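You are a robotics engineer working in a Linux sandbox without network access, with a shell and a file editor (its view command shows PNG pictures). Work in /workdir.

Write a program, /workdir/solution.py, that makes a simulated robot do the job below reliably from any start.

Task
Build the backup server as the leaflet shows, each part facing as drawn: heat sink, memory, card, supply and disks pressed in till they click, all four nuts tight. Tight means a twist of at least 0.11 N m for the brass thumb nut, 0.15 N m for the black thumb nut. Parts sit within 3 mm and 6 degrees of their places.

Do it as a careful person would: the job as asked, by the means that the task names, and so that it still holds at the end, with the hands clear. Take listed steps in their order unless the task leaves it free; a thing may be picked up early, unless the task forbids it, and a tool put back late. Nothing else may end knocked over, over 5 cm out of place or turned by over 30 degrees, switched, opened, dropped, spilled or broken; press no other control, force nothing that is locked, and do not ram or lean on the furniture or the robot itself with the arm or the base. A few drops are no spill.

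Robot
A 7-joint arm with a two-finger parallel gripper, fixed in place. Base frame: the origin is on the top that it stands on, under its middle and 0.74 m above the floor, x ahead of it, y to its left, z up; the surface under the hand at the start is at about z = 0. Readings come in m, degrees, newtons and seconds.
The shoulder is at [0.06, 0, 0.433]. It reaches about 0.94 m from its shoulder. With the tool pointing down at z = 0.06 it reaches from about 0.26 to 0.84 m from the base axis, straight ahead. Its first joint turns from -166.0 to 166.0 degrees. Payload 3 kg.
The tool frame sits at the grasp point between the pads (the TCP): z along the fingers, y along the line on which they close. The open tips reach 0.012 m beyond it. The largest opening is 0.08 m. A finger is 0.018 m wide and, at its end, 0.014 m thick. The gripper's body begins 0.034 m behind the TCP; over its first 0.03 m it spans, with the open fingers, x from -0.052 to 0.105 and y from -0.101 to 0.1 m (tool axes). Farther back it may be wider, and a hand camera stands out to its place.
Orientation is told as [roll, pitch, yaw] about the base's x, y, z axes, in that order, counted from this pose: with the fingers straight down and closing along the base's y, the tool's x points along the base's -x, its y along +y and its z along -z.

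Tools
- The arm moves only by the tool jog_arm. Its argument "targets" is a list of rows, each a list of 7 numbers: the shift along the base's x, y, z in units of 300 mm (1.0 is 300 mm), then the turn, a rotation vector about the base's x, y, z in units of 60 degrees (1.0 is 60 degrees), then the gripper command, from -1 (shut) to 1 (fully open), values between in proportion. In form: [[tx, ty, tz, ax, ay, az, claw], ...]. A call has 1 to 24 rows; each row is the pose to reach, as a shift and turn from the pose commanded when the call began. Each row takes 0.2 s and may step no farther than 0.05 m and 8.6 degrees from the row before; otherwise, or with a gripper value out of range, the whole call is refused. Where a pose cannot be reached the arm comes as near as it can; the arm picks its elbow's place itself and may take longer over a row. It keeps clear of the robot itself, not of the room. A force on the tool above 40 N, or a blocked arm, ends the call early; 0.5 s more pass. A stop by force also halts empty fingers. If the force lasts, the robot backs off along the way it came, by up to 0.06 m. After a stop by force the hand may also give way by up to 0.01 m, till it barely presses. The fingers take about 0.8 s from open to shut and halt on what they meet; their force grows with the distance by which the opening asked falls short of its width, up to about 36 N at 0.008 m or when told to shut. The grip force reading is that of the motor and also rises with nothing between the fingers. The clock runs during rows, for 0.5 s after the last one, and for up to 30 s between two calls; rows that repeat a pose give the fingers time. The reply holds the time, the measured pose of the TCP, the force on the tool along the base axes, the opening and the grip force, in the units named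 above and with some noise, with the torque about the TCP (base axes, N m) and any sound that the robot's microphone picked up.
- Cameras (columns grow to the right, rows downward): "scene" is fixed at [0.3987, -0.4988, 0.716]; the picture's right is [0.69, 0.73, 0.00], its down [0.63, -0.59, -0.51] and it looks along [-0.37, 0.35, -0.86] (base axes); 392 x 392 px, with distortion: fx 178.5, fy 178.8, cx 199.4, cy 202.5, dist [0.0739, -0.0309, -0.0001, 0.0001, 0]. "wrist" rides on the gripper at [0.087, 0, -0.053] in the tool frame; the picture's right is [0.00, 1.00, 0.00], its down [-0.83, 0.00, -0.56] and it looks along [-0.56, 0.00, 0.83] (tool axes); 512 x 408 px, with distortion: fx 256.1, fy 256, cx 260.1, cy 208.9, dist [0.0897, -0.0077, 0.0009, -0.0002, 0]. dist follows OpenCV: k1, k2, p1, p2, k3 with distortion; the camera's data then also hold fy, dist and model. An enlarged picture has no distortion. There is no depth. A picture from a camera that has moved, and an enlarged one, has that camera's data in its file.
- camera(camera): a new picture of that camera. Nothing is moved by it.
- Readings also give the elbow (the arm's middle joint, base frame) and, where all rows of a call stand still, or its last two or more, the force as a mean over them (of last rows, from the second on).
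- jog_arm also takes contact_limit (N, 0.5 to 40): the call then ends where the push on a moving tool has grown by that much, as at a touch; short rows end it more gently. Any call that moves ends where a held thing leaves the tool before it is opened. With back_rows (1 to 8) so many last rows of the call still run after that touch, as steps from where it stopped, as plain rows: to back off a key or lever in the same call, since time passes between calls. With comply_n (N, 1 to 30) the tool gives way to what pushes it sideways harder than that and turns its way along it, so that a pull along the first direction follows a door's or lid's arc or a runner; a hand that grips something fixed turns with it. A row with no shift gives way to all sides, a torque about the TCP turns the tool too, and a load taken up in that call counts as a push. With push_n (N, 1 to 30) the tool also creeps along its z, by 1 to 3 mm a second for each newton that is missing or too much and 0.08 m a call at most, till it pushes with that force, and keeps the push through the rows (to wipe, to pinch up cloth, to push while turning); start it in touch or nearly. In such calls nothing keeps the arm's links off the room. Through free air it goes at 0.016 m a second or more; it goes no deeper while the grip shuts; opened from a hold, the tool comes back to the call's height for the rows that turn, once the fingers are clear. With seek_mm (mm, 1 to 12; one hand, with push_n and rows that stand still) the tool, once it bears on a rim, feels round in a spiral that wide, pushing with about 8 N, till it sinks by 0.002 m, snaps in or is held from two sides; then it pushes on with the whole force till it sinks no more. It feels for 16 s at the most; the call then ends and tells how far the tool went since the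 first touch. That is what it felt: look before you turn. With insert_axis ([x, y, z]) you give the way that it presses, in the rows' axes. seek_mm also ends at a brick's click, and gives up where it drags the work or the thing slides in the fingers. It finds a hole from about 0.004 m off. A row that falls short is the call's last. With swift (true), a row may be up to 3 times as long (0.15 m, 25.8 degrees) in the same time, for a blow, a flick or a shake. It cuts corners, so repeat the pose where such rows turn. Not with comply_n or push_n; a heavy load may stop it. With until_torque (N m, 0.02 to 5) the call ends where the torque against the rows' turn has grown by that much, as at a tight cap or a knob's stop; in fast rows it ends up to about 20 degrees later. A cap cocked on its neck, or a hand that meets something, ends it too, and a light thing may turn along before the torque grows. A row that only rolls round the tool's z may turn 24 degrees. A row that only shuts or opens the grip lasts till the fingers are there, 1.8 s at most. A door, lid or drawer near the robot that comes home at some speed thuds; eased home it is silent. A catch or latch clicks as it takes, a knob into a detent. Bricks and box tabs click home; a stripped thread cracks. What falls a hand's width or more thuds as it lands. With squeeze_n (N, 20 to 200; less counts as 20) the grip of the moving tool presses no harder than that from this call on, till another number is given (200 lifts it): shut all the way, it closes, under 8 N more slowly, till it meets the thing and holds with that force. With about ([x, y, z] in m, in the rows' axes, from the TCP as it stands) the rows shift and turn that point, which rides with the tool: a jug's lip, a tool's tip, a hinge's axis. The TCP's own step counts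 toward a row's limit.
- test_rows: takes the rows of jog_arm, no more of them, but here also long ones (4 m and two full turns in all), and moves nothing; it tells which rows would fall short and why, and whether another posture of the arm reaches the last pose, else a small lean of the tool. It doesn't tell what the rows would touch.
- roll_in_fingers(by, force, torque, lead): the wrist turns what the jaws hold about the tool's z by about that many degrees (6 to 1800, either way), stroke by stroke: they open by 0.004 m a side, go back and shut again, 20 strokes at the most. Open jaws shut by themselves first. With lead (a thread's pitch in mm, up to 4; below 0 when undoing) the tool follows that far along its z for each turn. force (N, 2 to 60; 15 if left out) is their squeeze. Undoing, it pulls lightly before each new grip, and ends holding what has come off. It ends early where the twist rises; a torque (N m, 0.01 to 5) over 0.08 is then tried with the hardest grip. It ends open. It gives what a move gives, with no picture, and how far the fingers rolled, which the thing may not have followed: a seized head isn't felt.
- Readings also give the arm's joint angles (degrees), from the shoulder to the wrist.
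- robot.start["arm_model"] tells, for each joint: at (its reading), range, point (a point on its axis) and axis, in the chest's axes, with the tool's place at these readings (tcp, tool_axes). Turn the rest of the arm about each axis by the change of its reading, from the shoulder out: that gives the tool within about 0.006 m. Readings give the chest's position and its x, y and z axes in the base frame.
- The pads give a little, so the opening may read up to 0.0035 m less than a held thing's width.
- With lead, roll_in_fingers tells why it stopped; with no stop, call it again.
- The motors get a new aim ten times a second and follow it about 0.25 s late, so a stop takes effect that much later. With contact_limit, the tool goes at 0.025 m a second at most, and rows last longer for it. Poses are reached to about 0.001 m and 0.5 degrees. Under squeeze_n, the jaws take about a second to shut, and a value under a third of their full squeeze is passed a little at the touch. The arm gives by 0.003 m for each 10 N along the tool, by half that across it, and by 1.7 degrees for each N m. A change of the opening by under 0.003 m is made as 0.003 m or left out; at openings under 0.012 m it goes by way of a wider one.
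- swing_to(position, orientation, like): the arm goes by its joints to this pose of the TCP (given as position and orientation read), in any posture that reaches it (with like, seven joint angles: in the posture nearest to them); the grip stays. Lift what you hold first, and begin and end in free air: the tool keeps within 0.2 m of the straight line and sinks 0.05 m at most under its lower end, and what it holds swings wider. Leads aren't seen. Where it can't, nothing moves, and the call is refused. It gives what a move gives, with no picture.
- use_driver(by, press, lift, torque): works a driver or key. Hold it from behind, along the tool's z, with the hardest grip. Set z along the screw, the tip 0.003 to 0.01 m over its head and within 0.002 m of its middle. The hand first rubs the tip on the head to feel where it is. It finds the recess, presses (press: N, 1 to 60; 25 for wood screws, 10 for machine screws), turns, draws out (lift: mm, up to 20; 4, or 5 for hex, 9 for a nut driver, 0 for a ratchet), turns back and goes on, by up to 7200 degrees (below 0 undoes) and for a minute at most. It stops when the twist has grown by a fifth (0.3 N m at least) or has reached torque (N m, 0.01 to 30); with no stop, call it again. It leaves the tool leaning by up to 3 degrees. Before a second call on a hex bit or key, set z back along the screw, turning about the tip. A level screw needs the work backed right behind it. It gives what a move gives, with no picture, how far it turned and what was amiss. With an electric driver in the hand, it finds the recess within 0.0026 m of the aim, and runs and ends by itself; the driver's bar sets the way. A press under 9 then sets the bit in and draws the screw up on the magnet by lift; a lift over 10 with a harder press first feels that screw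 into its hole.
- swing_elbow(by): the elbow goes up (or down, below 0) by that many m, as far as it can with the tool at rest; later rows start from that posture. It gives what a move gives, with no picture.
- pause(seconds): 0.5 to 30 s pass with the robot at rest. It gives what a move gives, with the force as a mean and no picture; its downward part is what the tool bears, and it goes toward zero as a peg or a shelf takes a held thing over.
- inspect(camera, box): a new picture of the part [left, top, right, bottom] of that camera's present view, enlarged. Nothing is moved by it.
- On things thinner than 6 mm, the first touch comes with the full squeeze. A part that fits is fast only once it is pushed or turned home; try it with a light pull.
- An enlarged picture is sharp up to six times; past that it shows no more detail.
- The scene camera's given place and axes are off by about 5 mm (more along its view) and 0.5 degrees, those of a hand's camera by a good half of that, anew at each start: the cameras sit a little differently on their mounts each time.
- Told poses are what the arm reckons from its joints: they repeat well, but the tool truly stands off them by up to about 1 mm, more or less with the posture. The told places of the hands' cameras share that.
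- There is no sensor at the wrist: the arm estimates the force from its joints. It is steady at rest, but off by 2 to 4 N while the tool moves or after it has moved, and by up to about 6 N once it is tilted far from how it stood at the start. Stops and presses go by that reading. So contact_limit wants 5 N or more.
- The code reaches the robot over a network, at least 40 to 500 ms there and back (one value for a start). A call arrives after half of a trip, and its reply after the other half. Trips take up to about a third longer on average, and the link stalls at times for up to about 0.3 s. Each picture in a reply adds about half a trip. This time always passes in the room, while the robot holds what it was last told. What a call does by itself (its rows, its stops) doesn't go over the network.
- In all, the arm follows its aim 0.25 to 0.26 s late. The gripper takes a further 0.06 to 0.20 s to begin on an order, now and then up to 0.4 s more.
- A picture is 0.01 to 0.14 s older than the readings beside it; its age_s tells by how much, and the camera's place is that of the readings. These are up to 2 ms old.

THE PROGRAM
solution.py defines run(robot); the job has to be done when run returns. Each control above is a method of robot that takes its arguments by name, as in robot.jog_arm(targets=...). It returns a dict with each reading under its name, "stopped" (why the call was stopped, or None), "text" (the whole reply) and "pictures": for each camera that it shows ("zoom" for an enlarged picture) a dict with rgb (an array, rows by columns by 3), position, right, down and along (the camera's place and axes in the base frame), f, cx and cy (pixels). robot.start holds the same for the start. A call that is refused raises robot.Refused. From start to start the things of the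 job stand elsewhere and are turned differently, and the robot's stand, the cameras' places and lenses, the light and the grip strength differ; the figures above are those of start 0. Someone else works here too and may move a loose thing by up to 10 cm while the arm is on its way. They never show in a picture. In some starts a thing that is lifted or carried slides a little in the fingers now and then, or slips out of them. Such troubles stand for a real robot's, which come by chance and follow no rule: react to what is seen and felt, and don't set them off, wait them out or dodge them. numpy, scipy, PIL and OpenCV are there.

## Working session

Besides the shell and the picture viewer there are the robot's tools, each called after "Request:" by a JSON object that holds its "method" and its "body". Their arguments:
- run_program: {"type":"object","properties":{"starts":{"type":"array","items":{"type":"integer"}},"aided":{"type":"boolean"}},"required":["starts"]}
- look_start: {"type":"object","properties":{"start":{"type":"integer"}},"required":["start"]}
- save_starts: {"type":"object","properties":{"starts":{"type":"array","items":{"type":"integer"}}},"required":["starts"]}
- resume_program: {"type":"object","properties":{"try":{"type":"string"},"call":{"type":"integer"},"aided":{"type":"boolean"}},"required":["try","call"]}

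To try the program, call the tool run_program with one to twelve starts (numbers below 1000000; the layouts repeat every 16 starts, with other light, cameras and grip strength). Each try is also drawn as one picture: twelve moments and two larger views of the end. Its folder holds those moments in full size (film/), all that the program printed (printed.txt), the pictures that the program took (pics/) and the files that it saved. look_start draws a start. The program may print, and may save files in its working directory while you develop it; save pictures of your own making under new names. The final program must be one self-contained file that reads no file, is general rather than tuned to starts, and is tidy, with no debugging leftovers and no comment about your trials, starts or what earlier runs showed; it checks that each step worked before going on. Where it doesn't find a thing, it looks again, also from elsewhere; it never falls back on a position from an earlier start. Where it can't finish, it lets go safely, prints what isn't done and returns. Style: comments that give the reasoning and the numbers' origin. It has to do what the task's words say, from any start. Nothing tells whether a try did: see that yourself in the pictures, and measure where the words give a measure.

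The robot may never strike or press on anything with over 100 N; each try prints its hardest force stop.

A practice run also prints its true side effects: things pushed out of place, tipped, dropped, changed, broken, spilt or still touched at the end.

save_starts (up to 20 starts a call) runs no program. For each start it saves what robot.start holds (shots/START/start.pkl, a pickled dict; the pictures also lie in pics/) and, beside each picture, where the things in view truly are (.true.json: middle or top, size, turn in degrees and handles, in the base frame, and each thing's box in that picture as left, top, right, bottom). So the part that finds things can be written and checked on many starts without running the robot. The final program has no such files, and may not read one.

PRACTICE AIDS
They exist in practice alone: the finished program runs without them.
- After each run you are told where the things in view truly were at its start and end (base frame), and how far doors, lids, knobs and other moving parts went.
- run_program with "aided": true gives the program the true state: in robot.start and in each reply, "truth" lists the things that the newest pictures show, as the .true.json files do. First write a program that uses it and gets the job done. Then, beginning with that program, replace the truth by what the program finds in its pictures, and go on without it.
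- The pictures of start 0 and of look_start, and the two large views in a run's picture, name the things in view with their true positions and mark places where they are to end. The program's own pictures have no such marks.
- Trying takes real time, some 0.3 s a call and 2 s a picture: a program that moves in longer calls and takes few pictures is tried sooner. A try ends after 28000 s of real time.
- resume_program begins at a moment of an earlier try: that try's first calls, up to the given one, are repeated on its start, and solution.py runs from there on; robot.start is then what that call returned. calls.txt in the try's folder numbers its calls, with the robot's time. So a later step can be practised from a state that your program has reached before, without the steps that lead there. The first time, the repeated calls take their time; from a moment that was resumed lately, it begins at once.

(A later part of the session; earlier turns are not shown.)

```bash
cd /workdir && cat src/30_vision.py
```

```text
# ---------------------------------------------------------------------------------------------------------------------
# Seeing: shapes, pictures, and fitting the one to the other
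# ---------------------------------------------------------------------------------------------------------------------

def block(x, y, z, colour=None, is_round=False):
    """A solid in millimetres. Each of x, y, z is a (low, high) pair, or a size about zero."""
    spans = np.array([s if isinstance(s, tuple) else (-s / 2, s / 2) for s in (x, y, z)], float) * MM
    return spans.mean(1), abs(spans[:, 1] - spans[:, 0]) / 2, is_round, colour


def about(middle, size):
    return middle - size / 2, middle + size / 2


def rod(x, y, diameter, z, colour=None):
    return block(about(x, diameter), about(y, diameter), z, colour, True)


def loop(corners):
    """The closed chain of line segments through these points."""
    corners = np.asarray(corners, float)
    return np.stack([corners, np.roll(corners, -1, 0)], 1)


def ring(centre, diameter, axis=2, sides=40, phase=0):
    """A circle or regular polygon drawn on a face, in millimetres."""
    spoke = np.eye(3)[(axis + 1) % 3] * diameter / 2
    return loop((np.array(centre) + rot(axis, phase + np.arange(sides) * 360 / sides) @ spoke) * MM)


def frame(x, y, z):
    """A rectangle drawn on a level face, in millimetres."""
    centre, half = block(x, y, (z, z))[:2]
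    return loop(centre + half * [[1, 1, 0], [-1, 1, 0], [-1, -1, 0], [1, -1, 0]])


class Shape:
    """Blocks and upright rods, with lines drawn on them."""

    CORNERS = np.array(list(itertools.product((-1, 1), repeat=3)))
    EDGES = np.array([(a, b) for a, b in itertools.combinations(CORNERS, 2) if abs(a - b).sum() == 2])

    def __init__(self, solids, lines=()):
        self.centres, self.halves, self.is_round = (np.array([s[i] for s in solids]) for i in range(3))
        self.colours = [s[3] for s in solids]
        lines = list(lines)
        for centre, half, is_round, colour in solids:
            if colour and is_round:
                lines += [ring((centre + end * half * Z) / MM, 2 * half[0] / MM) for end in (-1, 1)]
            elif colour:  # a solid without a colour only hides what is behind it
                lines.append(centre + half * self.EDGES)
        self.lines = np.concatenate(lines + [np.zeros((0, 2, 3))])
        self.low, self.high = (self.centres - self.halves).min(0), (self.centres + self.halves).max(0)
        self.middle, self.radius = (self.low + self.high) / 2, norm(self.high - self.low) / 2
        self.corners = self.middle + (self.high - self.low) / 2 * self.CORNERS

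    def extent(self, direction):
        """How far the shape reaches against and along a direction."""
        square, round_ = self.halves @ abs(direction), self.halves[:, ::2] @ [norm(direction[:2]), abs(direction[2])]
        reach = np.where(self.is_round, round_, square)
        return (self.centres @ direction - reach).min(), (self.centres @ direction + reach).max()

    def outline(self, eye):
        """All line segments, with the flanks of the rods as seen from this point."""
        seen = self.is_round & np.array([bool(c) for c in self.colours])
        centres, halves = self.centres[seen], self.halves[seen]
        away = (eye - centres) * [1, 1, 0]
        spread = np.degrees(np.arccos(np.minimum(halves[:, 0] / np.maximum(norm(away), 1e-6), 1)))
        flanks = [centres + np.einsum("nij,nj->ni", rot(2, side * spread), unit(away)) * halves[:, :1]
                  for side in (1, -1)]
        return np.concatenate([self.lines] + [np.stack([f - halves * Z, f + halves * Z], 1) for f in flanks])

    def hides(self, eye, points, grown=-0.00015):
        """Which points lie behind a solid, seen from the eye (both in this shape's frame)."""
        halves = np.maximum(self.halves + grown, 0)
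        start, way = eye - self.centres, (points - eye)[:, None] + 1e-12
        first, second = (-halves - start) / way, (halves - start) / way
        enter, leave = np.minimum(first, second), np.maximum(first, second)
        a, b = (way[..., :2] ** 2).sum(2), (way[..., :2] * start[:, :2]).sum(2)
        chord = np.sqrt(np.maximum(b * b - a * ((start[:, :2] ** 2).sum(1) - halves[:, 0] ** 2), 0))
        enter = np.maximum(enter.max(2), np.where(self.is_round, (-b - chord) / a, 0))
        leave = np.minimum(leave.min(2), np.where(self.is_round, (-b + chord) / a, 1))
        return (enter < np.minimum(leave, 1)).any(1)


def spaced(lines, spacing):
    """Evenly spaced places along line segments: the segment's index and the share of its length."""
    lengths = norm(lines[:, 1] - lines[:, 0]) + 1e-9
    ends = np.cumsum(lengths)
    places = np.arange(spacing / 2, ends[-1], spacing)
    index = np.searchsorted(ends, places)
    return index, 1 - (ends[index] - places) / lengths[index]


def along(lines, index, share):
    way = lines[index, 1] - lines[index, 0]
    return lines[index, 0] + share[:, None] * way, unit(way)


# Hue (degrees), saturation and brightness of each material, as seen against the table's own grey in varied light.
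ANY_HUE, DIRECTIONS = (-180, 180), 8
COLOURS = {"brass": ((34, 50), (0.4, 1), (0.3, 9)), "yellow": ((44, 54), (0.4, 1), (0.5, 9)),
           "orange": ((14, 27), (0.55, 1), (0.4, 9)), "copper": ((12, 30), (0.5, 1), (0.15, 9)),
           "red": ((-14, 5), (0.35, 1), (0.2, 9)), "green": ((130, 180), (0.25, 1), (0.1, 1)),
           "blue": ((219, 232), (0.5, 1), (0.35, 9)), "black": (ANY_HUE, (0, 0.3), (0, 0.5)),
           "graphite": (ANY_HUE, (0, 0.3), (0, 0.72)), "dark": (ANY_HUE, (0, 0.2), (0, 0.45)), "grey": (ANY_HUE, (0, 0.17), (0.15, 1.2)),
           "steel": (ANY_HUE, (0, 0.2), (0.2, 9)), "pale": (ANY_HUE, (0, 0.18), (0.65, 9)), "tin": (ANY_HUE, (0, 0.24), (0.4, 9)),
           "mat": ((203, 219), (0.25, 0.65), (0.3, 1.3)), "ground": (ANY_HUE, (0, 0.15), (0.5, 9))}
LAYERS = {colour: DIRECTIONS + i for i, colour in enumerate(COLOURS)}


def within(values, limits, softness):
    return np.clip(1 + np.minimum(values - limits[0], limits[1] - values) / softness, 0, 1)


def table_grey(views):
    """The table fills most of the brighter, colourless part of the pictures."""
    pixels = np.concatenate([view.rgb[::6, ::6].reshape(-1, 3) for view in views]).astype(float)
    light = pixels.mean(1)
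    tint = pixels.std(1) / (light + 5)
    bright = light >= np.median(light)
    return np.median(pixels[bright & (tint <= np.percentile(tint[bright], 70))], 0)


class View:
    """A picture without distortion. `screens` lists (shape, pose) pairs that may stand in front of things."""

    def __init__(self, picture, mount, screens=(), white=None):
        axes = Rotation.from_matrix(np.array([picture[name] for name in ("right", "down", "along")]).T).as_matrix()
        self.told = Pose(picture["position"], axes)
        self.camera = self.told @ mount
        self.f, self.centre = picture["f"], np.array([picture["cx"], picture["cy"]]) - 0.2
        self.rgb = picture["rgb"]
        self.size = np.array(self.rgb.shape[1::-1])
        self.screens, self.white, self.maps = list(screens), white, {}
        # The power lifts the edges between the many dark faces. The tensor sums squared slopes over the colours.
        tone = cv2.GaussianBlur(((self.rgb.astype(np.float32) + 8) / 263) ** 0.6, (0, 0), 0.7)
        du, dv = (cv2.Scharr(tone, -1, *order) / 32 for order in ((1, 0), (0, 1)))
        self.tensor = np.stack([(du * du).sum(2), (du * dv).sum(2), (dv * dv).sum(2)], 2)
        grain = np.sqrt(np.percentile(self.tensor[..., 0] + self.tensor[..., 2], 30))
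        self.faint = 0.004 + 2 * grain  # an edge of this slope counts half

    def project(self, points):
        local = (points - self.camera.t) @ self.camera.R
        return local[..., :2] / np.maximum(local[..., 2:], 0.01) * self.f + self.centre

    def shows(self, pixels, margin=3):
        return ((pixels >= margin) & (pixels <= self.size - 1 - margin)).all(-1)

    def slope(self, tensor, normals):
        """The picture's slope across an edge with this normal, less what runs the other way."""
        u, v = normals[..., 0], normals[..., 1]
        across = tensor[..., 0] * u * u + 2 * tensor[..., 1] * u * v + tensor[..., 2] * v * v
        return np.sqrt(np.maximum(across - 4 * (tensor[..., 0] + tensor[..., 2] - across), 0))

    def strength(self, slope):
        return slope ** 2 / (slope ** 2 + self.faint ** 2)

    def clues(self, cell):
        """Maps of how much each edge direction and each plain colour shows within about a cell (pixels) of a place."""
        if not self.maps:
            angles = np.arange(DIRECTIONS) * np.pi / DIRECTIONS
            edges = [self.strength(self.slope(self.tensor, np.array([-np.sin(a), np.cos(a)], np.float32)) / 2)
                     for a in angles]
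            plain = 1 - 0.5 * self.strength(np.sqrt(self.tensor[..., 0] + self.tensor[..., 2]) / 3)
            balanced = cv2.GaussianBlur(((self.rgb + 4.0) / (self.white + 4)).astype(np.float32), (0, 0), 0.7)
            hue, saturation, brightness = cv2.split(cv2.cvtColor(balanced, cv2.COLOR_RGB2HSV))
            colours = [plain * within(wrap(hue - sum(h) / 2) + sum(h) / 2, h, 6) * within(saturation, s, 0.12)
                       * within(brightness, b, 0.15) for h, s, b in COLOURS.values()]
            colours[-1] = np.maximum(*colours[-2:])  # a mat is ground too
            self.maps[1] = (np.stack(edges + colours, 2) * 255).astype(np.uint8)
        cell = int(round(1.4 ** round(math.log(max(cell, 1), 1.4))))  # few sizes, so that the maps can be kept
        if cell not in self.maps:
            pooled = cv2.dilate(self.maps[1], np.ones((cell // 2 * 2 + 1,) * 2, np.uint8))
            self.maps[cell] = np.ascontiguousarray(pooled[::cell // 3 + 1, ::cell // 3 + 1])
        return self.maps[cell], cell // 3 + 1

    def in_sight(self, shape, pose, points):
        """Which points of a placed shape this picture shows."""
        seen = self.shows(self.project(pose @ points))
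        seen[seen] = ~shape.hides(pose.inv @ self.camera.t, points[seen])
        for screen, place in self.screens:
            if screen is not shape or norm(place.t - pose.t) > 0.006:
                seen[seen] = ~screen.hides(place.inv @ self.camera.t, (place.inv @ pose) @ points[seen])
        return seen

    def cover(self, shape, pose):
        """The share of a shape's edges that is neither out of the picture nor behind something else."""
        points = along(shape.lines, *spaced(shape.lines, norm(shape.lines[:, 1] - shape.lines[:, 0]).sum() / 300))[0]
        return self.in_sight(shape, pose, points).sum() / max((~shape.hides(pose.inv @ self.camera.t, points)).sum(), 1)

    def edge_samples(self, shape, pose, count):
        """About so many places on the shape's edges that are in sight, as `spaced` gives them, and the lines."""
        lines = shape.outline(pose.inv @ self.camera.t)
        pixel = norm(pose @ shape.middle - self.camera.t) / self.f
        index, share = spaced(lines, max(3 * pixel, norm(lines[:, 1] - lines[:, 0]).sum() / (8 * count)))
        points, tangents = along(lines, index, share)
        # An edge that points at the camera is too short in the picture to tell anything.
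        seen = abs((unit(points - pose.inv @ self.camera.t) * tangents).sum(1)) < 0.96
        seen[seen] = self.in_sight(shape, pose, points[seen])
        chosen = np.flatnonzero(seen)
        chosen = chosen[np.linspace(0, len(chosen) - 1, min(count, len(chosen))).astype(int)]
        return lines, index[chosen], share[chosen]

    def normals(self, points, tangents):
        way = unit(self.project(points + tangents * 1e-4) - self.project(points))
        return np.stack([-way[..., 1], way[..., 0]], -1)

    def nearest_edges(self, pixels, normals, reach):
        """For each half pixel within reach along each normal: the offset and strength of the nearest edge."""
        offsets = np.arange(-2 * reach, 2 * reach + 1) / 2
        probes = (pixels[:, None] + normals[:, None] * offsets[:, None]).astype(np.float32)
        slope = self.slope(cv2.remap(self.tensor, probes, None, cv2.INTER_CUBIC), normals[:, None])
        before, after = np.roll(slope, 1, 1), np.roll(slope, -1, 1)
        peak = (slope > before) & (slope >= after) & (slope > 0.4 * self.faint)
        peak[:, [0, -1]] = False
        exact = offsets + 0.25 * (after - before) / np.maximum(2 * slope - before - after, 1e-9)
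        column = np.arange(len(offsets))
        left = np.maximum.accumulate(np.where(peak, column, -999), 1)
        right = np.minimum.accumulate(np.where(peak, column, 999)[:, ::-1], 1)[:, ::-1]
        nearest = np.clip(np.where(column - left <= right - column, left, right), 0, column[-1])
        return (np.take_along_axis(np.where(peak, exact, 999), nearest, 1),
                np.take_along_axis(self.strength(slope) * peak, nearest, 1))


def nudged(pose, pivot, change):
    """A pose shifted (m) and turned (degrees) along and about the axes of a pivot, which is given in its frame."""
    return pose @ pivot @ Pose(change[:3], turn_by(change[3:])) @ pivot.inv


def fit(shape, guess, views, spread, pivot=None, count=400):
    """The pose near a guess at which a shape's edges lie on the pictures' edges, and the share of them that do.

    `spread` tells how far the guess may be off (one sigma): mm along and degrees about the pivot's axes.
    """
    spread = np.array(spread, float) * [MM, MM, MM, 1, 1, 1]
    pivot = pivot or Pose(shape.middle)
    random = np.random.default_rng(0)
    change, share = np.zeros(6), 0.0  # in units of the spread
    for scatter, tries, widths in ((1, 600, (4, 3, 2, 1.5, 1)), (0.2, 60, (2, 1.5, 1, 0.8)), (0, 1, (1, 0.8, 0.8))):
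        pose = nudged(guess, pivot, change * spread)
        steps = [nudged(guess, pivot, (change + 0.01 * e) * spread) for e in np.eye(6)]
        samples = []
        for view in views:
            points, tangents = along(*view.edge_samples(shape, pose, count // len(views)))
            if len(points):
                pixels, normals = view.project(pose @ points), view.normals(pose @ points, tangents @ pose.R.T)
                rates = np.stack([((view.project(p @ points) - pixels) * normals).sum(1) / 0.01 for p in steps], 1)
                samples.append((view, pixels, normals, rates))
        if sum(len(s[1]) for s in samples) < 12:
            return guess, 0.0
        rates = np.concatenate([s[3] for s in samples])
        reach = int(np.clip(3 * scatter * np.percentile(norm(rates), 80), 0, 70)) + 4
        offset, strength = map(np.concatenate, zip(*(v.nearest_edges(p, n, reach) for v, p, n, _ in samples)))
        row = np.arange(len(rates))
        products = (rates[:, :, None] * rates[:, None]).reshape(-1, 36)

        def match(moves, width):
            expected = moves @ rates.T
            column = np.clip(np.rint(2 * (expected + reach)).astype(int), 0, 4 * reach)
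            found = offset[row, column]
            return found, strength[row, column] * np.exp(-0.5 * ((found - expected) / width) ** 2)

        # Thin walls give many parallel edges to lock on wrongly, so many starts compete and the worse half drops out.
        moves = random.normal(0, 1, (tries, 6)) * scatter * np.linspace(0, 1.5, tries)[:, None] ** 0.5
        trust = 150 / max(len(rates), 60)  # neighbouring samples err together: all count as some 40 at half a pixel
        for width in widths:
            for _ in range(2):
                found, weight = match(moves, width)
                weight = weight * trust / width ** 2
                moves = np.linalg.solve((weight @ products).reshape(-1, 6, 6) + np.eye(6),
                                        ((weight * found) @ rates - change)[..., None])[..., 0]
            shares = match(moves, min(width, 1.5))[1].mean(1)
            order = np.argsort(0.004 * norm(change + moves) ** 2 - shares)[:len(moves) // 2 + 1]
            moves, share = moves[order], shares[order[0]]
        change = change + moves[0]
    return nudged(guess, pivot, change * spread).squared(), share


def calibrate(shape, guess, views):
    """How the camera truly sits on its mount, and the pose of a shape that stands flat, from views with many yaws."""
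    sightings = []
    for view in views:
        own, share = fit(shape, guess, [view], (4, 4, 3, 0.4, 0.4, 0.7), count=600)
        points, tangents = along(*view.edge_samples(shape, own, 150))
        if share > 0.4 and len(points) > 100:
            sightings.append((view, points, view.project(own @ points), view.normals(own @ points, tangents @ own.R.T)))
    if len(sightings) < 3:
        raise Trouble("saw the chassis too seldom to set up the camera")
    # The mount is off by some 3 mm and 0.3 degrees; the shape's height and slant are those of the table.
    spread = np.array([3 * MM] * 3 + [0.4] * 3 + [10 * MM, 10 * MM, 0.02 * MM, 0.01, 0.01, 3])

    def unpack(x):
        x = x * spread
        return Pose(x[:3], turn_by(x[3:6])), nudged(Pose(guess.t * [1, 1, 0], rot(2, guess.yaw)), Pose(), x[6:])

    def misses(x):
        mount, pose = unpack(x)
        result = [x]
        for view, points, pixels, normals in sightings:
            view.camera = view.told @ mount
            result.append(((view.project(pose @ points) - pixels) * normals).sum(1))
        return np.concatenate(result)

    return unpack(least_squares(misses, np.zeros(12), loss="soft_l1").x)


class Sketch:
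    """A shape in one way of resting, boiled down to sample points for a quick search over a wide area.

    There are three groups of samples: edges, faces in the shape's most telling colour, and its other faces together
    with the bare ground around it.
    """

    SECTORS, SLANTS = 12, np.array([0, 20, 38, 55])  # the directions for which it is known what is in sight

    def __init__(self, shape, key_colour, turn):
        self.shape, self.key_layer = shape, LAYERS[key_colour]
        middle = turn @ shape.middle
        self.rest = Pose([-middle[0], -middle[1], -(shape.corners @ turn.T)[:, 2].min()], turn)
        self.middle, half = self.rest @ shape.middle, abs(self.rest @ shape.corners).max(0)
        self.radius = norm(half[:2])
        random = np.random.default_rng(0)
        eyes = [self.rest.inv @ (self.middle + rot(2, 360 * i / self.SECTORS) @ rot(1, slant) @ Z * 0.4)
                for slant in self.SLANTS for i in range(self.SECTORS)]

        def group(points, extras, weights=1):
            """The points most often in sight, in random order, with their tangents or layers and their sight table."""
            sight = np.array([~shape.hides(eye, points) for eye in eyes])
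            often = sight.mean(0)
            chosen = np.argsort(-np.log(random.random(len(points))) / (weights * often ** 2 + 1e-9))[:120]
            chosen = chosen[often[chosen] > 0.05]
            return self.rest @ points[chosen], extras[chosen], sight[:, chosen]

        def on_faces(colour):
            solids = random.choice([i for i, c in enumerate(shape.colours) if c == colour], 250)
            halves = shape.halves[solids]
            areas = np.cumsum(halves.prod(1)[:, None] / halves * (1 + 8 * abs(turn[2])), 1)  # tops are lit best
            axis = (random.random((250, 1)) * areas[:, 2:] > areas).sum(1)
            spot = random.uniform(-0.65, 0.65, (250, 3))
            spot[np.arange(250), axis] = random.choice(SIDES, 250)
            flank = shape.is_round[solids] & (axis < 2)
            spot[flank, :2] = unit(spot[flank, :2])
            return shape.centres[solids] + spot * halves

        lines = shape.outline(eyes[0])
        points, tangents = along(lines, *spaced(lines, norm(lines[:, 1] - lines[:, 0]).sum() / 500))
        others = sorted(set(shape.colours) - {None, key_colour})
        border = frame(2 * half[0] / MM + 16, 2 * half[1] / MM + 16, 0)
        ground = self.rest.inv @ along(border, random.integers(0, 4, 250), random.random(250))[0]
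        layers = np.repeat([LAYERS[colour] for colour in others + ["ground"]], 250)
        self.groups = [group(points, tangents @ turn.T), group(on_faces(key_colour), np.full(250, self.key_layer)),
                       group(np.concatenate([on_faces(colour) for colour in others] + [ground]), layers)]

    def pose(self, place):
        return Pose(place[:3], rot(2, place[3])) @ self.rest

    def promising(self, spots, views):
        """The spots on the table near which some picture shows both an edge and the key colour."""
        wanted = np.zeros(len(spots), bool)
        for view in views:
            middles = np.c_[spots, np.full(len(spots), self.middle[2] * 1.5)]
            pixels = view.project(middles)
            inside = np.flatnonzero(view.shows(pixels, 0))
            maps, stride = view.clues(2 * self.radius * view.f / view.camera.t[2])
            near = maps[tuple((pixels[inside, ::-1] // stride).astype(int).T)]
            wanted[inside] |= (near[:, self.key_layer] > 110) & (near[:, :DIRECTIONS].max(1) > 128)
        return spots[wanted]

    def rate(self, places, views, tolerance, count):
        """How well the pictures agree at each place (rows of x, y, z, yaw), from 0 to 1."""
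        totals, counts = np.zeros((2, 3, len(places)))
        cos, sin = np.cos(np.radians(places[:, 3])), np.sin(np.radians(places[:, 3]))
        terms = np.c_[places[:, :3], cos, sin, np.ones(len(places))].astype(np.float32)
        middles = places[:, :3] + self.middle
        for view in views:
            margin = -0.6 * self.shape.radius * view.f / norm(view.camera.t - middles)[:, None]
            inside = np.flatnonzero(view.shows(view.project(middles), margin))
            if not len(inside):
                continue
            maps, stride = view.clues(tolerance * view.f / np.median(norm(view.camera.t - middles[inside])))

            def in_camera(vectors, are_points, rows):
                """A turn about z and a shift are linear in `terms`, so one product places all samples."""
                basis = [np.tile(axis * are_points, (len(vectors), 1)) for axis in (X, Y, Z)]
                basis += [vectors * [1, 1, 0], np.cross(Z, vectors), vectors * Z - are_points * view.camera.t]
                return terms[rows] @ (np.array(basis) @ view.camera.R).transpose(2, 0, 1).astype(np.float32)

            for rows in np.array_split(inside, len(inside) * count // 40000 + 1):
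                towards = unit(view.camera.t - middles[rows])
                bearing = np.degrees(np.arctan2(towards[:, 1], towards[:, 0])) - places[rows, 3]
                slant = np.searchsorted((self.SLANTS[1:] + self.SLANTS[:-1]) / 2, np.degrees(np.arccos(towards[:, 2])))
                direction = slant * self.SECTORS + np.rint(bearing / 360 * self.SECTORS).astype(int) % self.SECTORS
                for i, (points, extras, sight) in enumerate(self.groups):
                    used = slice(count if i == 0 else count // 2)
                    x, y, z = in_camera(points[used], 1, rows)
                    x, y, layer = x / np.maximum(z, 0.01), y / np.maximum(z, 0.01), extras[used]
                    if i == 0:
                        dx, dy, dz = in_camera(extras[used], 0, rows)
                        angle = np.arctan2(dy - y * dz, dx - x * dz)
                        layer = (angle * (DIRECTIONS / np.pi) + (DIRECTIONS + 0.5)).astype(np.int32) % DIRECTIONS
                    u, v = ((w * (view.f / stride) + float(c / stride + 1.5)).astype(np.int32) - 1
                            for w, c in zip((x, y), view.centre))
                    seen = (sight[direction, used] & (u >= 0) & (u < maps.shape[1]) & (v >= 0) & (v < maps.shape[0]))
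                    values = maps.take((v * maps.shape[1] + u) * maps.shape[2] + layer, mode="clip")
                    totals[i, rows] += (values * seen).sum(1) / 255
                    counts[i, rows] += seen.sum(1)
        # What is hardly in any picture must not score by luck.
        return np.cbrt((totals / (counts + 0.05 * count)).prod(0))

    def search(self, views, spots, heights, period, most):
        """The best distinct places. `spots` gives the (x, y) to try for a grid step; the grid is refined by halves."""
        step = np.clip(self.radius / 8, 0.005, 0.012)
        yaws = np.linspace(0, period, max(round(np.radians(period) * self.radius / step), 1), endpoint=False)
        steps = np.array([step, step, 0, period / len(yaws)])
        ground = self.promising(spots(step), views)
        if not len(ground):
            return []
        levels = np.unique(np.round(np.array(heights) / 0.02) * 0.02 + 0.004)
        places = np.concatenate([np.c_[ground, np.tile([z, yaw], (len(ground), 1))] for z in levels for yaw in yaws])
        for count, keep in ((12, len(places) // 8 + 3000), (40, 1500)):
            places = places[np.argsort(-self.rate(places, views, 1.6 * step, count))[:keep]]
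        places = np.concatenate([places[abs(places[:, 2] - z) < 0.0125] * [1, 1, 0, 1] + [0, 0, z, 0] for z in heights])
        while steps[0] > 0.0016:
            steps = steps / 2
            children = np.unique(np.array(list(itertools.product((-0.5, 0.5), repeat=4))) * steps, axis=0)
            places = (places[:, None] + children).reshape(-1, 4)
            places = places[np.argsort(-self.rate(places, views, 1.5 * steps[0], 50 if steps[0] > 0.0016 else 120))]
            # Only a few of each neighbourhood go on, so that one good find does not crowd out the others.
            cells = np.floor(places / [0.012, 0.012, 1, 30]).astype(int) @ [1, 1000, 0, 1000000]
            order = np.argsort(cells, kind="stable")
            rank = np.arange(len(order)) - np.searchsorted(cells[order], cells[order])
            places = places[np.sort(order[rank < 8])[:500]]
        best = []
        while len(places) and len(best) < most:
            best.append(places[0])
            turned = abs(wrap(places[:, 3] - places[0, 3], period or 1)) > 25
            places = places[(norm(places[:, :2] - places[0, :2]) > max(0.006, self.radius / 3)) | turned]
        return best
```

```bash
cd /workdir && cat src/40_parts.py src/45_scene.py
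```

```text
# ---------------------------------------------------------------------------------------------------------------------
# The kit. Sizes are measured from close pictures, to about 0.1 mm. Each part's origin is the middle of its underside,
# and its axes are those of the chassis when it faces as the leaflet draws it: x towards the disks, y to the supply.
# ---------------------------------------------------------------------------------------------------------------------

FLOOR, STANDOFF, BOARD_TOP, SHOULDER_OF_POST = 8, 15, 3, 108.7
BOARD_PLACE = (-82, -35)
HOLES = ((-53, -50), (53, 44))  # in the board; the studs stand under them
STUD_TOP, POST_TOP = 30, 131
SOCKET, CHIPSET, CARD_SLOT, MEMORY_SLOTS = (32, -30), (-17, -9), (-52, -4), ((-16, 28), (-16, 51))
SUPPLY_PLACE, FAN_PLACES, POSTS = (-85, 73), ((12, -50), (12, 50)), ((76, -90), (76, 90))
BAYS = [(100, 26 * (i - 2.5)) for i in range(6)]
DISK_ORDER = ("blue", "orange", "blue", "blue", "orange", "blue")


def pockets(places, length, width, z, colour):
    """Solids and lines of pockets. Their rims are flat for 1.65 mm and then slope inwards, to lead a part in."""
    return ([block(about(x, length), about(y, width), z, colour) for x, y in places],
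            [frame(about(x, length - 3.3), about(y, width - 3.3), z[1]) for x, y in places])


def assembled(*groups):
    return Shape(*([item for group in groups for item in group[i]] for i in range(2)))


def chassis_shape():
    x, y = (-155, 155), (-110.6, 108)
    walls = [block(span, y, (0, 22), "steel") for span in ((-155, -152.3), (152.3, 155))]
    walls += [block(x, span, (0, 22), "steel") for span in ((-110.6, -107.9), (105.3, 108))]
    solids, lines = walls + [block(x, y, (0, FLOOR))], [frame((-152.3, 152.3), (-107.9, 105.3), FLOOR)]
    for hole in itertools.product(*zip(*HOLES)):
        place = np.add(BOARD_PLACE, hole)
        solids.append(rod(*place, 11.2, (FLOOR, STANDOFF), "brass"))
        if hole in HOLES:
            solids.append(rod(*place, 4.9, (STANDOFF, STUD_TOP - 1.6), "steel"))
    for place in POSTS:
        solids += [rod(*place, 10.4, (FLOOR, SHOULDER_OF_POST)),
                   rod(*place, 6, (SHOULDER_OF_POST, POST_TOP - 1.7), "steel")]
        top = ring((*place, SHOULDER_OF_POST), 12.1, sides=6, phase=30)
        lines += [top, np.stack([top[:, 0], top[:, 0] * [1, 1, 0] + FLOOR * MM * Z], 1)]
    return assembled((solids, lines), pockets([SUPPLY_PLACE], 117.3, 51.3, (FLOOR, 22), "steel"),
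                     pockets(FAN_PLACES, 22.2, 57.2, (FLOOR, 32), "black"),
                     pockets(BAYS, 79, 21.1, (FLOOR, 63), "dark"))


def board_shape():
    x, y = SOCKET
    solids = [block(130, 125, (0, BOARD_TOP), "green"),
              block(about(CHIPSET[0], 22), about(CHIPSET[1], 22), (BOARD_TOP, 23), "black"),
              block(about(x, 13.6), about(y, 13.6), (BOARD_TOP, 3.2), "dark"),
              block(about(x, 35.4), about(y, 35.4), (BOARD_TOP, 3.1), "brass")]
    for a in SIDES:
        solids += [block(about(x + a * 19.8, 1.8), about(y, 41.4), (BOARD_TOP, 6), "pale"),
                   block(about(x, 41.4), about(y + a * 19.8, 1.8), (BOARD_TOP, 6), "pale")]
        for b in SIDES:  # the corner brackets that take the heat sink
            solids += [block(about(x + a * 25.8, 1.6), about(y + b * 21.1, 11), (BOARD_TOP, 15), "black"),
                       block(about(x + a * 21.1, 11), about(y + b * 25.8, 1.6), (BOARD_TOP, 15), "black")]
    return assembled((solids, [ring((*hole, BOARD_TOP), 6.8) for hole in HOLES]),
                     pockets([CARD_SLOT], 10.55, 51.25, (BOARD_TOP, 10), "pale"),
                     pockets(MEMORY_SLOTS, 75.2, 10.55, (BOARD_TOP, 10), "blue"))


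def disk_shape(colour):
    label = [loop(np.array([[-29.5, -5.9, 13.3], [29.5, -5.9, 13.3], [29.5, -5.9, 86.7], [-29.5, -5.9, 86.7]]) * MM)]
    return Shape([block(69.7, 11.8, (0, 94.8), "steel"), block(69.7, 11.8, (94.8, 100), colour),
                  block((3.2, 32.6), 9.6, (100, 119.6), colour), block(71, 13, (0, 20))], label)


def nut_shape(head, neck, neck_height, bore, colour):
    top = neck_height + 10
    return Shape([rod(0, 0, head, (neck_height, top), colour), rod(0, 0, neck, (0, neck_height), colour)],
                 [ring((0, 0, z), bore) for z in (0, top)])


RESTS = {"upright": np.eye(3), "on +x": rot(1, 90), "on -x": rot(1, -90), "on +y": rot(0, -90), "on -y": rot(0, 90),
         "upside down": rot(1, 180)}


class Kind:
    """A sort of part: its looks, its bulk, the turn after which it is the same again, and how many the kit has."""

    def __init__(self, name, colour, shape, hull, period, count=1):
        self.name, self.colour, self.shape, self.hull = name, colour, shape, Boxes.of(hull)
        self.period, self.count = period, count
        # Nuts are round, and the tall brass ones often lie on their sides.
        self.rests = ["upright", "on +x", "upside down"] if period == 0 else list(RESTS)
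        self.usual_rests = self.rests[:2 if colour == "brass" else 1]


def span(place, length, width, low, high):
    return *about(place[0], length), *about(place[1], width), low, high


MIDDLE = (0, 0)
CHASSIS = Kind("chassis", "dark", chassis_shape(),
               [(-155, 155, -111, 108, 0, FLOOR), (-155, -152, -111, 108, 0, 22), (152, 155, -111, 108, 0, 22),
                (-155, 155, -111, -108, 0, 22), (-155, 155, 105, 108, 0, 22), (60.5, 139.5, -76, 76, 0, 63),
                span(SUPPLY_PLACE, 117, 51, 0, 22)] + [span(p, 22, 57, 0, 32) for p in FAN_PLACES]
               + [span(p, 11, 11, 0, SHOULDER_OF_POST) for p in POSTS] + [span(p, 6, 6, 0, POST_TOP) for p in POSTS]
               + [span(np.add(BOARD_PLACE, h), 5, 5, 0, STUD_TOP) for h in HOLES], 360)
BOARD = Kind("mainboard", "green", board_shape(),
             [span(MIDDLE, 130, 125, 0, BOARD_TOP), span(CHIPSET, 22, 22, 0, 23), span(CARD_SLOT, 10.5, 51, 0, 10),
              span(SOCKET, 41, 41, 0, BOARD_TOP)] + [span(p, 75, 10.5, 0, 10) for p in MEMORY_SLOTS]
             + [span(np.add(SOCKET, (a * 21, b * 21)), 11, 11, 0, 15) for a in SIDES for b in SIDES], 360)
BRASS_NUT = Kind("brass thumb nut", "brass", nut_shape(19, 12.8, 12.1, 5.5, "brass"), [span(MIDDLE, 17.5, 17.5, 12, 22), span(MIDDLE, 12.8, 12.8, 0, 12)], 0, 2)
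PROCESSOR = Kind("processor", "tin", Shape([block(33.8, 33.8, (0, 1.5), "green"), block(32.3, 32.3, (1.5, 6), "tin")]),
                 [span(MIDDLE, 34, 34, 0, 6)], 90)
HEAT_SINK = Kind("heat sink", "copper", Shape([block(45.8, 45.7, (0, 5.5), "copper")]
                                    + [block(46, about(4.04 * (i - 5.5), 1.75), (5.5, 32), "copper") for i in range(12)]),
                 [span(MIDDLE, 46, 46, 0, 32)], 180)
MEMORY = Kind("memory module", "green", Shape([block(68, 1.6, (0, 30), "green"), block(69, 4, (0, 7))]
                                     + [block(about(16 * (i - 1.5), 12), 3.7, (11, 27.1), "black") for i in range(4)]),
              [span(MIDDLE, 68, 3.7, 0, 30)], 180, 2)
CARD = Kind("card", "red", Shape([block(1.65, 44, (0, 46.1), "red"), block(13.8, (-21.8, -3.1), (28.3, 43.9), "steel"),
                           block(3.7, (0, 16.1), (14.2, 31.1), "black"), block(4, 45, (0, 7))]),
            [span(MIDDLE, 3.7, 44, 0, 46), (-7, 7, -22, -3, 28, 44)], 360)
SUPPLY = Kind("power supply", "yellow", Shape([block(109.2, 43.3, (0, 39.8), "black"),
                                     block((-49.7, 5.7), 32.2, (39.8, 39.9), "yellow")]),
              [span(MIDDLE, 110, 44, 0, 40)], 360)
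FAN = Kind("fan", "grey", Shape([block(15.1, 50, (0, 50.1), "grey"), block(16, 51, (0, 9))], [ring((x, 0, 25.1), 45.8, 0) for x in (-7.5, 7.5)]),
           [span(MIDDLE, 15, 50, 0, 50)], 180, 2)
DISKS = {colour: Kind(colour + " disk", colour, disk_shape(colour), [span(MIDDLE, 70, 12, 0, 100), (3, 33, -5, 5, 100, 120)],
                      360, DISK_ORDER.count(colour)) for colour in ("orange", "blue")}
BAR = Kind("clamp bar", "yellow", Shape([block(16, 202.2, (0, 9.6), "yellow")], [ring((0, y, 9.6), 7.7) for y in (-90, 90)]),
           [span(MIDDLE, 16, 202, 0, 10)], 180)
BLACK_NUT = Kind("black thumb nut", "graphite", nut_shape(24, 13.6, 8.1, 6.5, "graphite"), [span(MIDDLE, 22, 22, 0, 18)], 0, 2)
# The leaflet is an A3 sheet that leans back at 60 degrees, 8 mm up from where its plane meets the table.
LEAFLET_SLOPE = Pose(R=rot(0, 60)) @ at(0, 8, 0)
LEAFLET_FRAMES = [frame(420, (0, 297), 0), frame(402, (8, 94), 0), frame(402, (95, 182), 0), frame((-122, -41), (8, 182), 0)]
LEAFLET = Kind("leaflet", "pale", Shape([block(420, (4, 5), (0, 1))], [LEAFLET_SLOPE @ f for f in LEAFLET_FRAMES]), [], 360)
LEAFLET.hull = Boxes.join([Boxes.of([(-212, 212, 0, 299, -150, 0)]).placed(LEAFLET_SLOPE), Boxes.of([(-212, 212, 3, 160, 0, 8)])])
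LEAFLET_SHEET = Shape([block(420, (0, 297), (-2, 0))])
LEAFLET_GROUND = Boxes.of([(-212, 212, 0, 400, 0, 8)])  # covered by it, or out of reach behind it
# Large things come first, so that small ones are not mistaken for details of them.
KINDS = [BOARD, SUPPLY, BAR, *DISKS.values(), HEAT_SINK, CARD, MEMORY, FAN, PROCESSOR, BRASS_NUT, BLACK_NUT]


# ---------------------------------------------------------------------------------------------------------------------
# The scene: what lies where
# ---------------------------------------------------------------------------------------------------------------------

MAT, STAND = 8 * MM, 16 * MM  # heights of the mats, and of the processor's stand on one
TABLE = Boxes.of([(-1000, 1000, -1000, 1000, -100, 0)])
# Before anything is known: the tallest part is 131 mm, and the leaflet stands somewhere beyond half a metre.
ANY_PART = Boxes.of([(-1000, 1000, -1000, 1000, -100, 140)])
UNKNOWN_ROOM = Boxes.join([ANY_PART] + [Boxes.of([(500, 1000, -200, 200, 0, 270)]).placed(at(0, 0, 0, a)) for a in (-70, -35, 0, 35)])
# Places to look down from, in the chassis' frame (mm): over the mats at its two ends, then farther afield.
LOOKOUTS = [(320, -90), (290, 100), (-300, 70), (-330, -130), (-430, 40), (-200, -60), (0, -20), (200, 20), (400, 130),
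            (500, -180), (200, -260), (-200, -260), (-500, -180)]
SURVEY_HEIGHT = 0.36


class Thing:
    def __init__(self, kind, pose):
        self.kind, self.pose = kind, pose
        self.fitted = False  # True once it is built in
        self.level = None  # the height of what it was set down on
        self.home = None  # where it first stood upright, which may be a holder
        self.attempts = 0  # at fetching it

    @property
    def hull(self):
        return self.kind.hull.placed(self.pose)

    @property
    def middle(self):
        return self.pose @ self.kind.shape.middle

    @property
    def lowest(self):
        hull = self.hull
        return (hull.centres[:, 2] - (abs(hull.axes[:, 2]) * hull.halves).sum(1)).min()

    def flattened(self):
        """The same part turned about its middle till it lies level, and which of its axes is then upright."""
        up = np.argmax(abs(self.pose.R[2]))
        upward = self.pose.R[:, up] * np.sign(self.pose.R[2, up])
        turn = Rotation.align_vectors([Z], [upward])[0].as_matrix() @ self.pose.R
        return Thing(self.kind, Pose(self.middle - turn @ self.kind.shape.middle, turn)), np.arange(3) == up

    def gap_to(self, boxes):
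        return self.kind.hull.gaps(self.pose.t[None], self.pose.R[None], boxes)[0]

    def overlaps(self, other):
        """Whether two parts reach into each other by more than errors of measuring explain."""
        return self.gap_to(other.hull) < (-0.002 if other.kind is self.kind else -0.005)


def grid(centre, radius, step):
    line = np.arange(-radius, radius + step, step)
    spots = np.stack(np.meshgrid(line, line), -1).reshape(-1, 2)
    return spots[norm(spots) <= radius] + centre[:2]


class Scene:
    """Takes pictures with the wrist camera and keeps track of the things that they show."""

    def __init__(self, arm):
        self.arm = arm
        self.lens = arm.robot.start["pictures"]["wrist"]
        self.camera = arm.pose.inv @ View(self.lens, Pose()).told  # in the tool frame
        self.mount, self.white = Pose(), None
        self.chassis = self.leaflet = self.last_seen = None
        self.things, self.sketches = [], {}

    def obstacles(self, *without):
        if self.leaflet is None:
            return UNKNOWN_ROOM
        return Boxes.join([TABLE, self.leaflet.hull] + [t.hull for t in self.things if t not in without])

    def screens(self):
        hand, plate = (Shape([(c, h + 0.001, False, None) for c, h in zip(boxes.centres, boxes.halves)])
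                       for boxes in (fingers(self.arm.width), PLATE))
        sheet = [(LEAFLET_SHEET, self.leaflet.pose @ LEAFLET_SLOPE)] if self.leaflet else []
        return [(hand, self.arm.pose), (plate, Pose())] + sheet + [(t.kind.shape, t.pose) for t in self.things]

    def shoot(self, box):
        picture = self.arm.robot.inspect(camera="wrist", box=[int(round(b)) for b in box])["pictures"]["zoom"]
        return View(picture, self.mount, self.screens(), self.white)

    def wide(self):
        return self.shoot([0, 0, *self.lens["rgb"].shape[1::-1]])

    def quarters(self):
        half = np.array(self.lens["rgb"].shape[1::-1]) // 2
        return [self.shoot([*(corner * half), *((corner + 1) * half)]) for corner in np.array([[0, 0], [1, 0], [0, 1], [1, 1]])]

    def close_up(self, points, margin, sought=None):
        """A picture enlarged as far as it still takes in these points with a margin (m); sharp up to six times."""
        local = (self.arm.pose @ self.camera @ self.mount).inv @ points
        depth = np.maximum(local[:, 2:], 0.02)
        flat = local[:, :2] / depth
        pixels = flat * (1 + self.lens["dist"][0] * np.minimum(norm(flat), 1.3) ** 2)[:, None] * self.lens["f"]
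        size = np.array(self.lens["rgb"].shape[1::-1])
        low, high = (np.clip(pick(pixels + side * margin / depth * self.lens["f"], 0) + (self.lens["cx"], self.lens["cy"]), 0, size)
                     for pick, side in ((np.min, -1), (np.max, 1)))
        extent = size * max(((high - low) / size).max(), 1 / 6)
        corner = np.clip((low + high - extent) / 2, 0, size - extent)
        view = self.shoot([*corner, *(corner + extent)])
        # The part that is sought may have moved, so it hides nothing at its old place.
        view.screens = [(shape, pose) for shape, pose in view.screens if not sought or pose is not sought.pose]
        return view

    def go_look(self, target, distance, slant=0, unlike=None):
        """Brings the camera's axis onto a point, by the easiest yaw, and no nearer than is safe. Returns whether it
        got there. The way of looking differs by 22 degrees or more from `unlike`, if that is given."""
        clearance = Clearance(Boxes.join([self.obstacles(), ANY_PART]), self.arm.opening)
        ahead = math.degrees(math.atan2(target[1], target[0]))
        tilt = math.degrees(math.acos(self.camera.R[2, 2]))
        for turn in (0, 35, -35, 70, -70, 110, -110, 180):
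            R = tool_turn(ahead + turn, tilt - slant)
            if unlike is not None and R @ self.camera.R[:, 2] @ unit(unlike) > math.cos(math.radians(22)):
                continue
            poses = [Pose(target - R @ (self.camera @ (d * Z)), R) for d in distance + np.arange(0, 0.13, 0.02)]
            poses = list(itertools.compress(poses, clearance.are_open(*clearance.gaps(*stack(poses)))))[:1]
            if poses and clearance.joint_room(poses) > 4 and self.arm.travel(poses, clearance):
                return True
        return False

    def sketch(self, kind, rest):
        if (kind, rest) not in self.sketches:
            self.sketches[kind, rest] = Sketch(kind.shape, kind.colour, RESTS[rest])
        return self.sketches[kind, rest]

    def tint(self, kind, pose, views):
        """The share of a part's most telling colour that the pictures show where it should be."""
        sketch = self.sketch(kind, "upright")
        points = sketch.rest.inv @ sketch.groups[1][0]
        values = []
        for view in views:
            maps, stride = view.clues(2)
            pixels = view.project(pose @ points[view.in_sight(kind.shape, pose, points)])
            values += list(maps[(*(np.rint(pixels[:, ::-1]).astype(int) // stride).T, sketch.key_layer)])
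        return np.sum(values, dtype=float) / 255 / (len(values) + 3)

    def measure(self, kind, guess, views, spread, pivot=None):
        """A part's pose near a guess, and how sure that is, from 0 to 1."""
        views = [v for v in views if v.shows(v.project(guess @ kind.shape.middle), -0.5 * kind.shape.radius * v.f / 0.3)] or views
        pose, share = fit(kind.shape, guess, views, spread, pivot)
        return pose, share * min(1, 0.3 + 1.2 * self.tint(kind, pose, views))

    def candidates(self, kind, views, spots, fallen):
        """Where the pictures may show a part of this kind: (sureness, pose), best first."""
        found = []
        heights = [0, MAT] + ([STAND, 0.045] if fallen else [STAND] * (kind is PROCESSOR))
        for rest in kind.rests if fallen else kind.usual_rests:
            sketch = self.sketch(kind, rest)
            places = sketch.search(views, spots, heights, kind.period if rest == "upright" else 360, 2 * kind.count + 2)
            for place, rating in zip(places, sketch.rate(np.array(places).reshape(-1, 4), views, 0.002, 120)):
                if rating > 0.45:
                    tip = 1.5 if rest == "upright" else 6
                    pose, sureness = self.measure(kind, sketch.pose(place), views, (1.5, 1.5, 2.5, tip, tip, 3))
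                    found.append((math.sqrt(sureness * rating), pose))
        return sorted(found, key=lambda entry: -entry[0])

    def find_chassis(self):
        """Looks ahead and to both sides till it sees the chassis; returns its pose and the pictures."""
        views = []
        for bearing in (0, -35, 35, -70, 70):
            if self.go_look(rot(2, bearing) @ [0.35, 0, 0], 0.42):
                views.append(self.wide())
                if self.chassis is None:
                    self.white = table_grey(views)
                for view in views:
                    view.white, view.screens = self.white, view.screens[:2]
                sketch = self.sketch(CHASSIS, "upright")
                places = sketch.search(views, lambda step: grid(np.array([0.3, 0]), 0.3, step), [0], 360, 3)
                found = [fit(CHASSIS.shape, sketch.pose(p), views[-1:], (4, 4, 3, 0.4, 0.4, 1)) for p in places]
                pose, share = max(found, key=lambda entry: entry[1], default=(None, 0))
                LOG("chassis", [round(f[1], 2) for f in found])
                if share > (0.45 if self.chassis is None else 0.35):  # later on, parts hide much of it
                    return pose, views
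        raise Trouble("the chassis is not to be seen")

    def move_build(self, change):
        for thing in self.things:
            if thing.fitted:
                thing.pose = (change @ thing.pose).squared()

    def set_up(self):
        """Finds the chassis, learns from it how the camera is mounted, and finds the leaflet behind it."""
        self.arm.set_opening(0)
        pose, views = self.find_chassis()
        # Rolling the hand on the spot shows the camera's place about the tool's axis.
        bearing = math.degrees(math.atan2(pose.t[1], pose.t[0]))
        for yaw in (-85, -10, 65, 140):
            tool = Pose(rot(2, bearing) @ [0.375, 0, 0.26], tool_turn(bearing + yaw))
            if self.arm.travel([tool], Clearance(UNKNOWN_ROOM, 0)):
                views.append(self.wide())
        self.mount, pose = calibrate(CHASSIS.shape, pose, views)
        self.chassis = Thing(CHASSIS, pose)
        self.chassis.fitted = True
        self.things.append(self.chassis)
        for view in views:
            view.camera = view.told @ self.mount
            view.screens.append((CHASSIS.shape, pose))
        found = [fit(LEAFLET.shape, pose @ at(x, y, 0), views, (20, 5, 0.3, 0.1, 0.1, 3))
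                 for x in (-40, 0, 40) for y in range(135, 250, 12)]
        place, share = max(found, key=lambda entry: entry[1])
        LOG("mount", self.mount.t / MM, turn_between(np.eye(3), self.mount.R), "chassis", pose.t / MM, pose.yaw,
            "leaflet", (pose.inv @ place).t / MM, (pose.inv @ place).yaw, sorted(round(f[1], 2) for f in found)[::-4])
        # A leaflet that was not made out is taken to stand as near as it can.
        self.leaflet = Thing(LEAFLET, place if share > 0.4 else pose @ at(0, 135, 0))

    def missing(self):
        return [kind for kind in KINDS if sum(thing.kind is kind for thing in self.things) < kind.count]

    def free_spots(self, centre, radius, fallen):
        """A function that gives, for a grid step, the spots to try around a point; only a fallen part lies on others."""
        taken = Boxes.join([t.hull for t in self.things if not fallen] + [LEAFLET_GROUND.placed(self.leaflet.pose)])

        def spots(step):
            places = grid(centre, radius, step)
            offsets = np.pad(places[:, None] - taken.centres[:, :2], ((0, 0), (0, 0), (0, 1)))
            return places[(abs(np.einsum("kji,nkj->nki", taken.axes, offsets)) > taken.halves + 0.004).any(2).all(1)]
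        return spots

    def has_room(self, thing):
        """Whether a part can lie like this: neither inside something else nor in mid-air."""
        others = [other for other in self.things + [self.leaflet] if other is not thing]
        borne = thing.lowest < STAND + 0.006 or any(thing.gap_to(other.hull) < 0.008 for other in others)
        return borne and thing.lowest > -0.006 and not any(map(thing.overlaps, others))

    def check(self, thing):
        """How sure an enlarged picture makes it that a part lies about there."""
        view = self.close_up(thing.pose @ thing.kind.shape.corners, 0.01)
        sureness = self.examine(thing, view) * view.cover(thing.kind.shape, thing.pose) ** 0.5
        LOG("  %s %s %.2f" % (view.name, thing.kind.name, sureness), (thing.middle / MM).round(), round(thing.pose.yaw), round(thing.pose.tilt), self.has_room(thing))
        return sureness * self.has_room(thing)

    def scan(self, centre, radius, kinds, fallen):
        """Looks for the missing parts from where the camera is, and checks each in an enlarged picture."""
        views, hunches = self.quarters(), []
        for kind in kinds:
            known, tried = -1, []
            while kind in self.missing() and known < len(self.things):  # one find may bring out another behind it
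                known = len(self.things)
                for promise, guess in self.candidates(kind, views, self.free_spots(centre, radius, fallen), fallen):
                    thing = Thing(kind, guess)
                    if (promise < 0.45 or kind not in self.missing() or not self.has_room(thing) or len(tried) > 9
                            or any(norm(middle - thing.middle) < 0.004 for middle in tried)):
                        continue
                    tried.append(thing.middle)
                    sureness = self.check(thing)
                    if fallen and sureness > 0.38:
                        hunches.append((sureness * promise, thing))
                    elif sureness > 0.5 and sureness * promise > 0.36:
                        self.things.append(thing)
                        for view in views:
                            view.screens.append((kind.shape, thing.pose))
        # In any rest and at any height, a pocket or a wall can pass for a part, but not from two sides.
        for _, thing in sorted(hunches, key=lambda hunch: -hunch[0])[:4]:
            sight = thing.middle - views[0].camera.t
            if thing.kind in self.missing() and self.has_room(thing) and any(
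                    self.go_look(thing.middle, 0.25, slant, sight) and self.check(thing) > 0.5 for slant in (30, 12)):
                self.things.append(thing)

    def levels(self, thing):
        """The heights at which a loose part may rest: table, mat or stand, or the top of something below it."""
        if thing.level is not None:
            return [thing.level]
        others = Boxes.join([other.hull for other in self.things if other is not thing])
        offsets = np.einsum("kji,kj->ki", others.axes, (thing.middle - others.centres) * [1, 1, 0])
        tops = others.centres[:, 2] + (abs(others.axes[:, 2]) * others.halves).sum(1)
        below = (abs(offsets) < others.halves + 0.003).all(1) & (abs(tops - thing.lowest) < 0.02)
        return [0, MAT] + [STAND] * (thing.kind is PROCESSOR) + list(tops[below])

    def examine(self, thing, view):
        """Corrects a loose part's pose from a close picture; returns how sure that is."""
        kind, found, levels = thing.kind, [], self.levels(thing)
        for guess in [thing.pose] + [thing.pose @ at(0, 0, 0, 180)] * (kind.period == 360):
            for spread, doubt in (((4, 4, 5, 12, 12, 6), 0.14), ((2.5, 2.5, 3, 2, 2, 3), 0.1)):
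                free, sureness = self.measure(kind, guess, [view], spread)
                found.append((sureness - doubt, sureness, free))
            # One picture tells distance and slant poorly. If the part may well lie flat at a known level, it does.
            for start, level in itertools.product((guess, free), levels):
                flat, upright = Thing(kind, start).flattened()
                sight = flat.middle - view.camera.t
                spread = np.r_[np.where(upright, 0.2, 2), np.where(upright, 2.5, 0.05)]
                pose, sureness = self.measure(kind, flat.pose.shifted(sight * (level - flat.lowest) / sight[2]), [view], spread)
                found.append((sureness, sureness, pose))
        _, sureness, pose = max(found, key=lambda entry: entry[0])
        LOG("  examine", view.name, kind.name, [round(float(f[1]), 2) for f in found], pose.t / MM, round(pose.yaw), round(pose.tilt, 1))
        if kind.period == 0 and pose.tilt > 10:  # a round part's spin is free, so its y is taken to be level
            pose = pose @ at(0, 0, 0, math.degrees(math.atan2(pose.R[2, 1], pose.R[2, 0])))
        if sureness > 0.45:
            thing.pose = pose
        return sureness

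    def refresh(self, thing):
        """Measures a loose part anew from close by; returns whether it is still about there."""
        return self.examine(thing, self.close_up(thing.pose @ thing.kind.shape.corners, 0.012, thing)) > 0.45

    def look_again(self, thing):
        """Looks at a loose part from farther off, in case glare or a poor angle hid it."""
        return any(self.go_look(thing.middle, 0.25, slant) and self.refresh(thing) for slant in (35, 5))

    def lose(self, thing):
        self.things.remove(thing)
        self.last_seen = thing

    def loose(self, kind):
        return [thing for thing in self.things if thing.kind is kind and not thing.fitted]

    def survey(self, kinds, fallen=False):
        """Looks over the table, from more and more places, till no part of these kinds is missing."""
        self.arm.set_opening(0)
        for x, y in LOOKOUTS:
            target = self.chassis.pose @ (np.array([x, y, 0]) * MM)
            if set(kinds) & set(self.missing()) and self.go_look(target, SURVEY_HEIGHT):
                self.scan(target, 0.25, kinds, fallen)

    def find_again(self, kind):
        """Looks for a missing part round where it was last seen, and then all over the table, however it lies."""
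        self.arm.set_opening(0)
        lost = self.last_seen if self.last_seen and self.last_seen.kind is kind else None
        for aside, slant in (((0, 0, 0), 10), ((0.05, 0.07, 0), 0), ((0.05, -0.07, 0), 25)) if lost else ():
            if kind in self.missing() and self.go_look(lost.middle * [1, 1, 0] + aside, 0.32, slant):
                self.scan(lost.middle, 0.18, [kind], True)
        self.survey([kind], True)
        if lost and kind not in self.missing():
            self.things[-1].home, self.last_seen = lost.home, None
```

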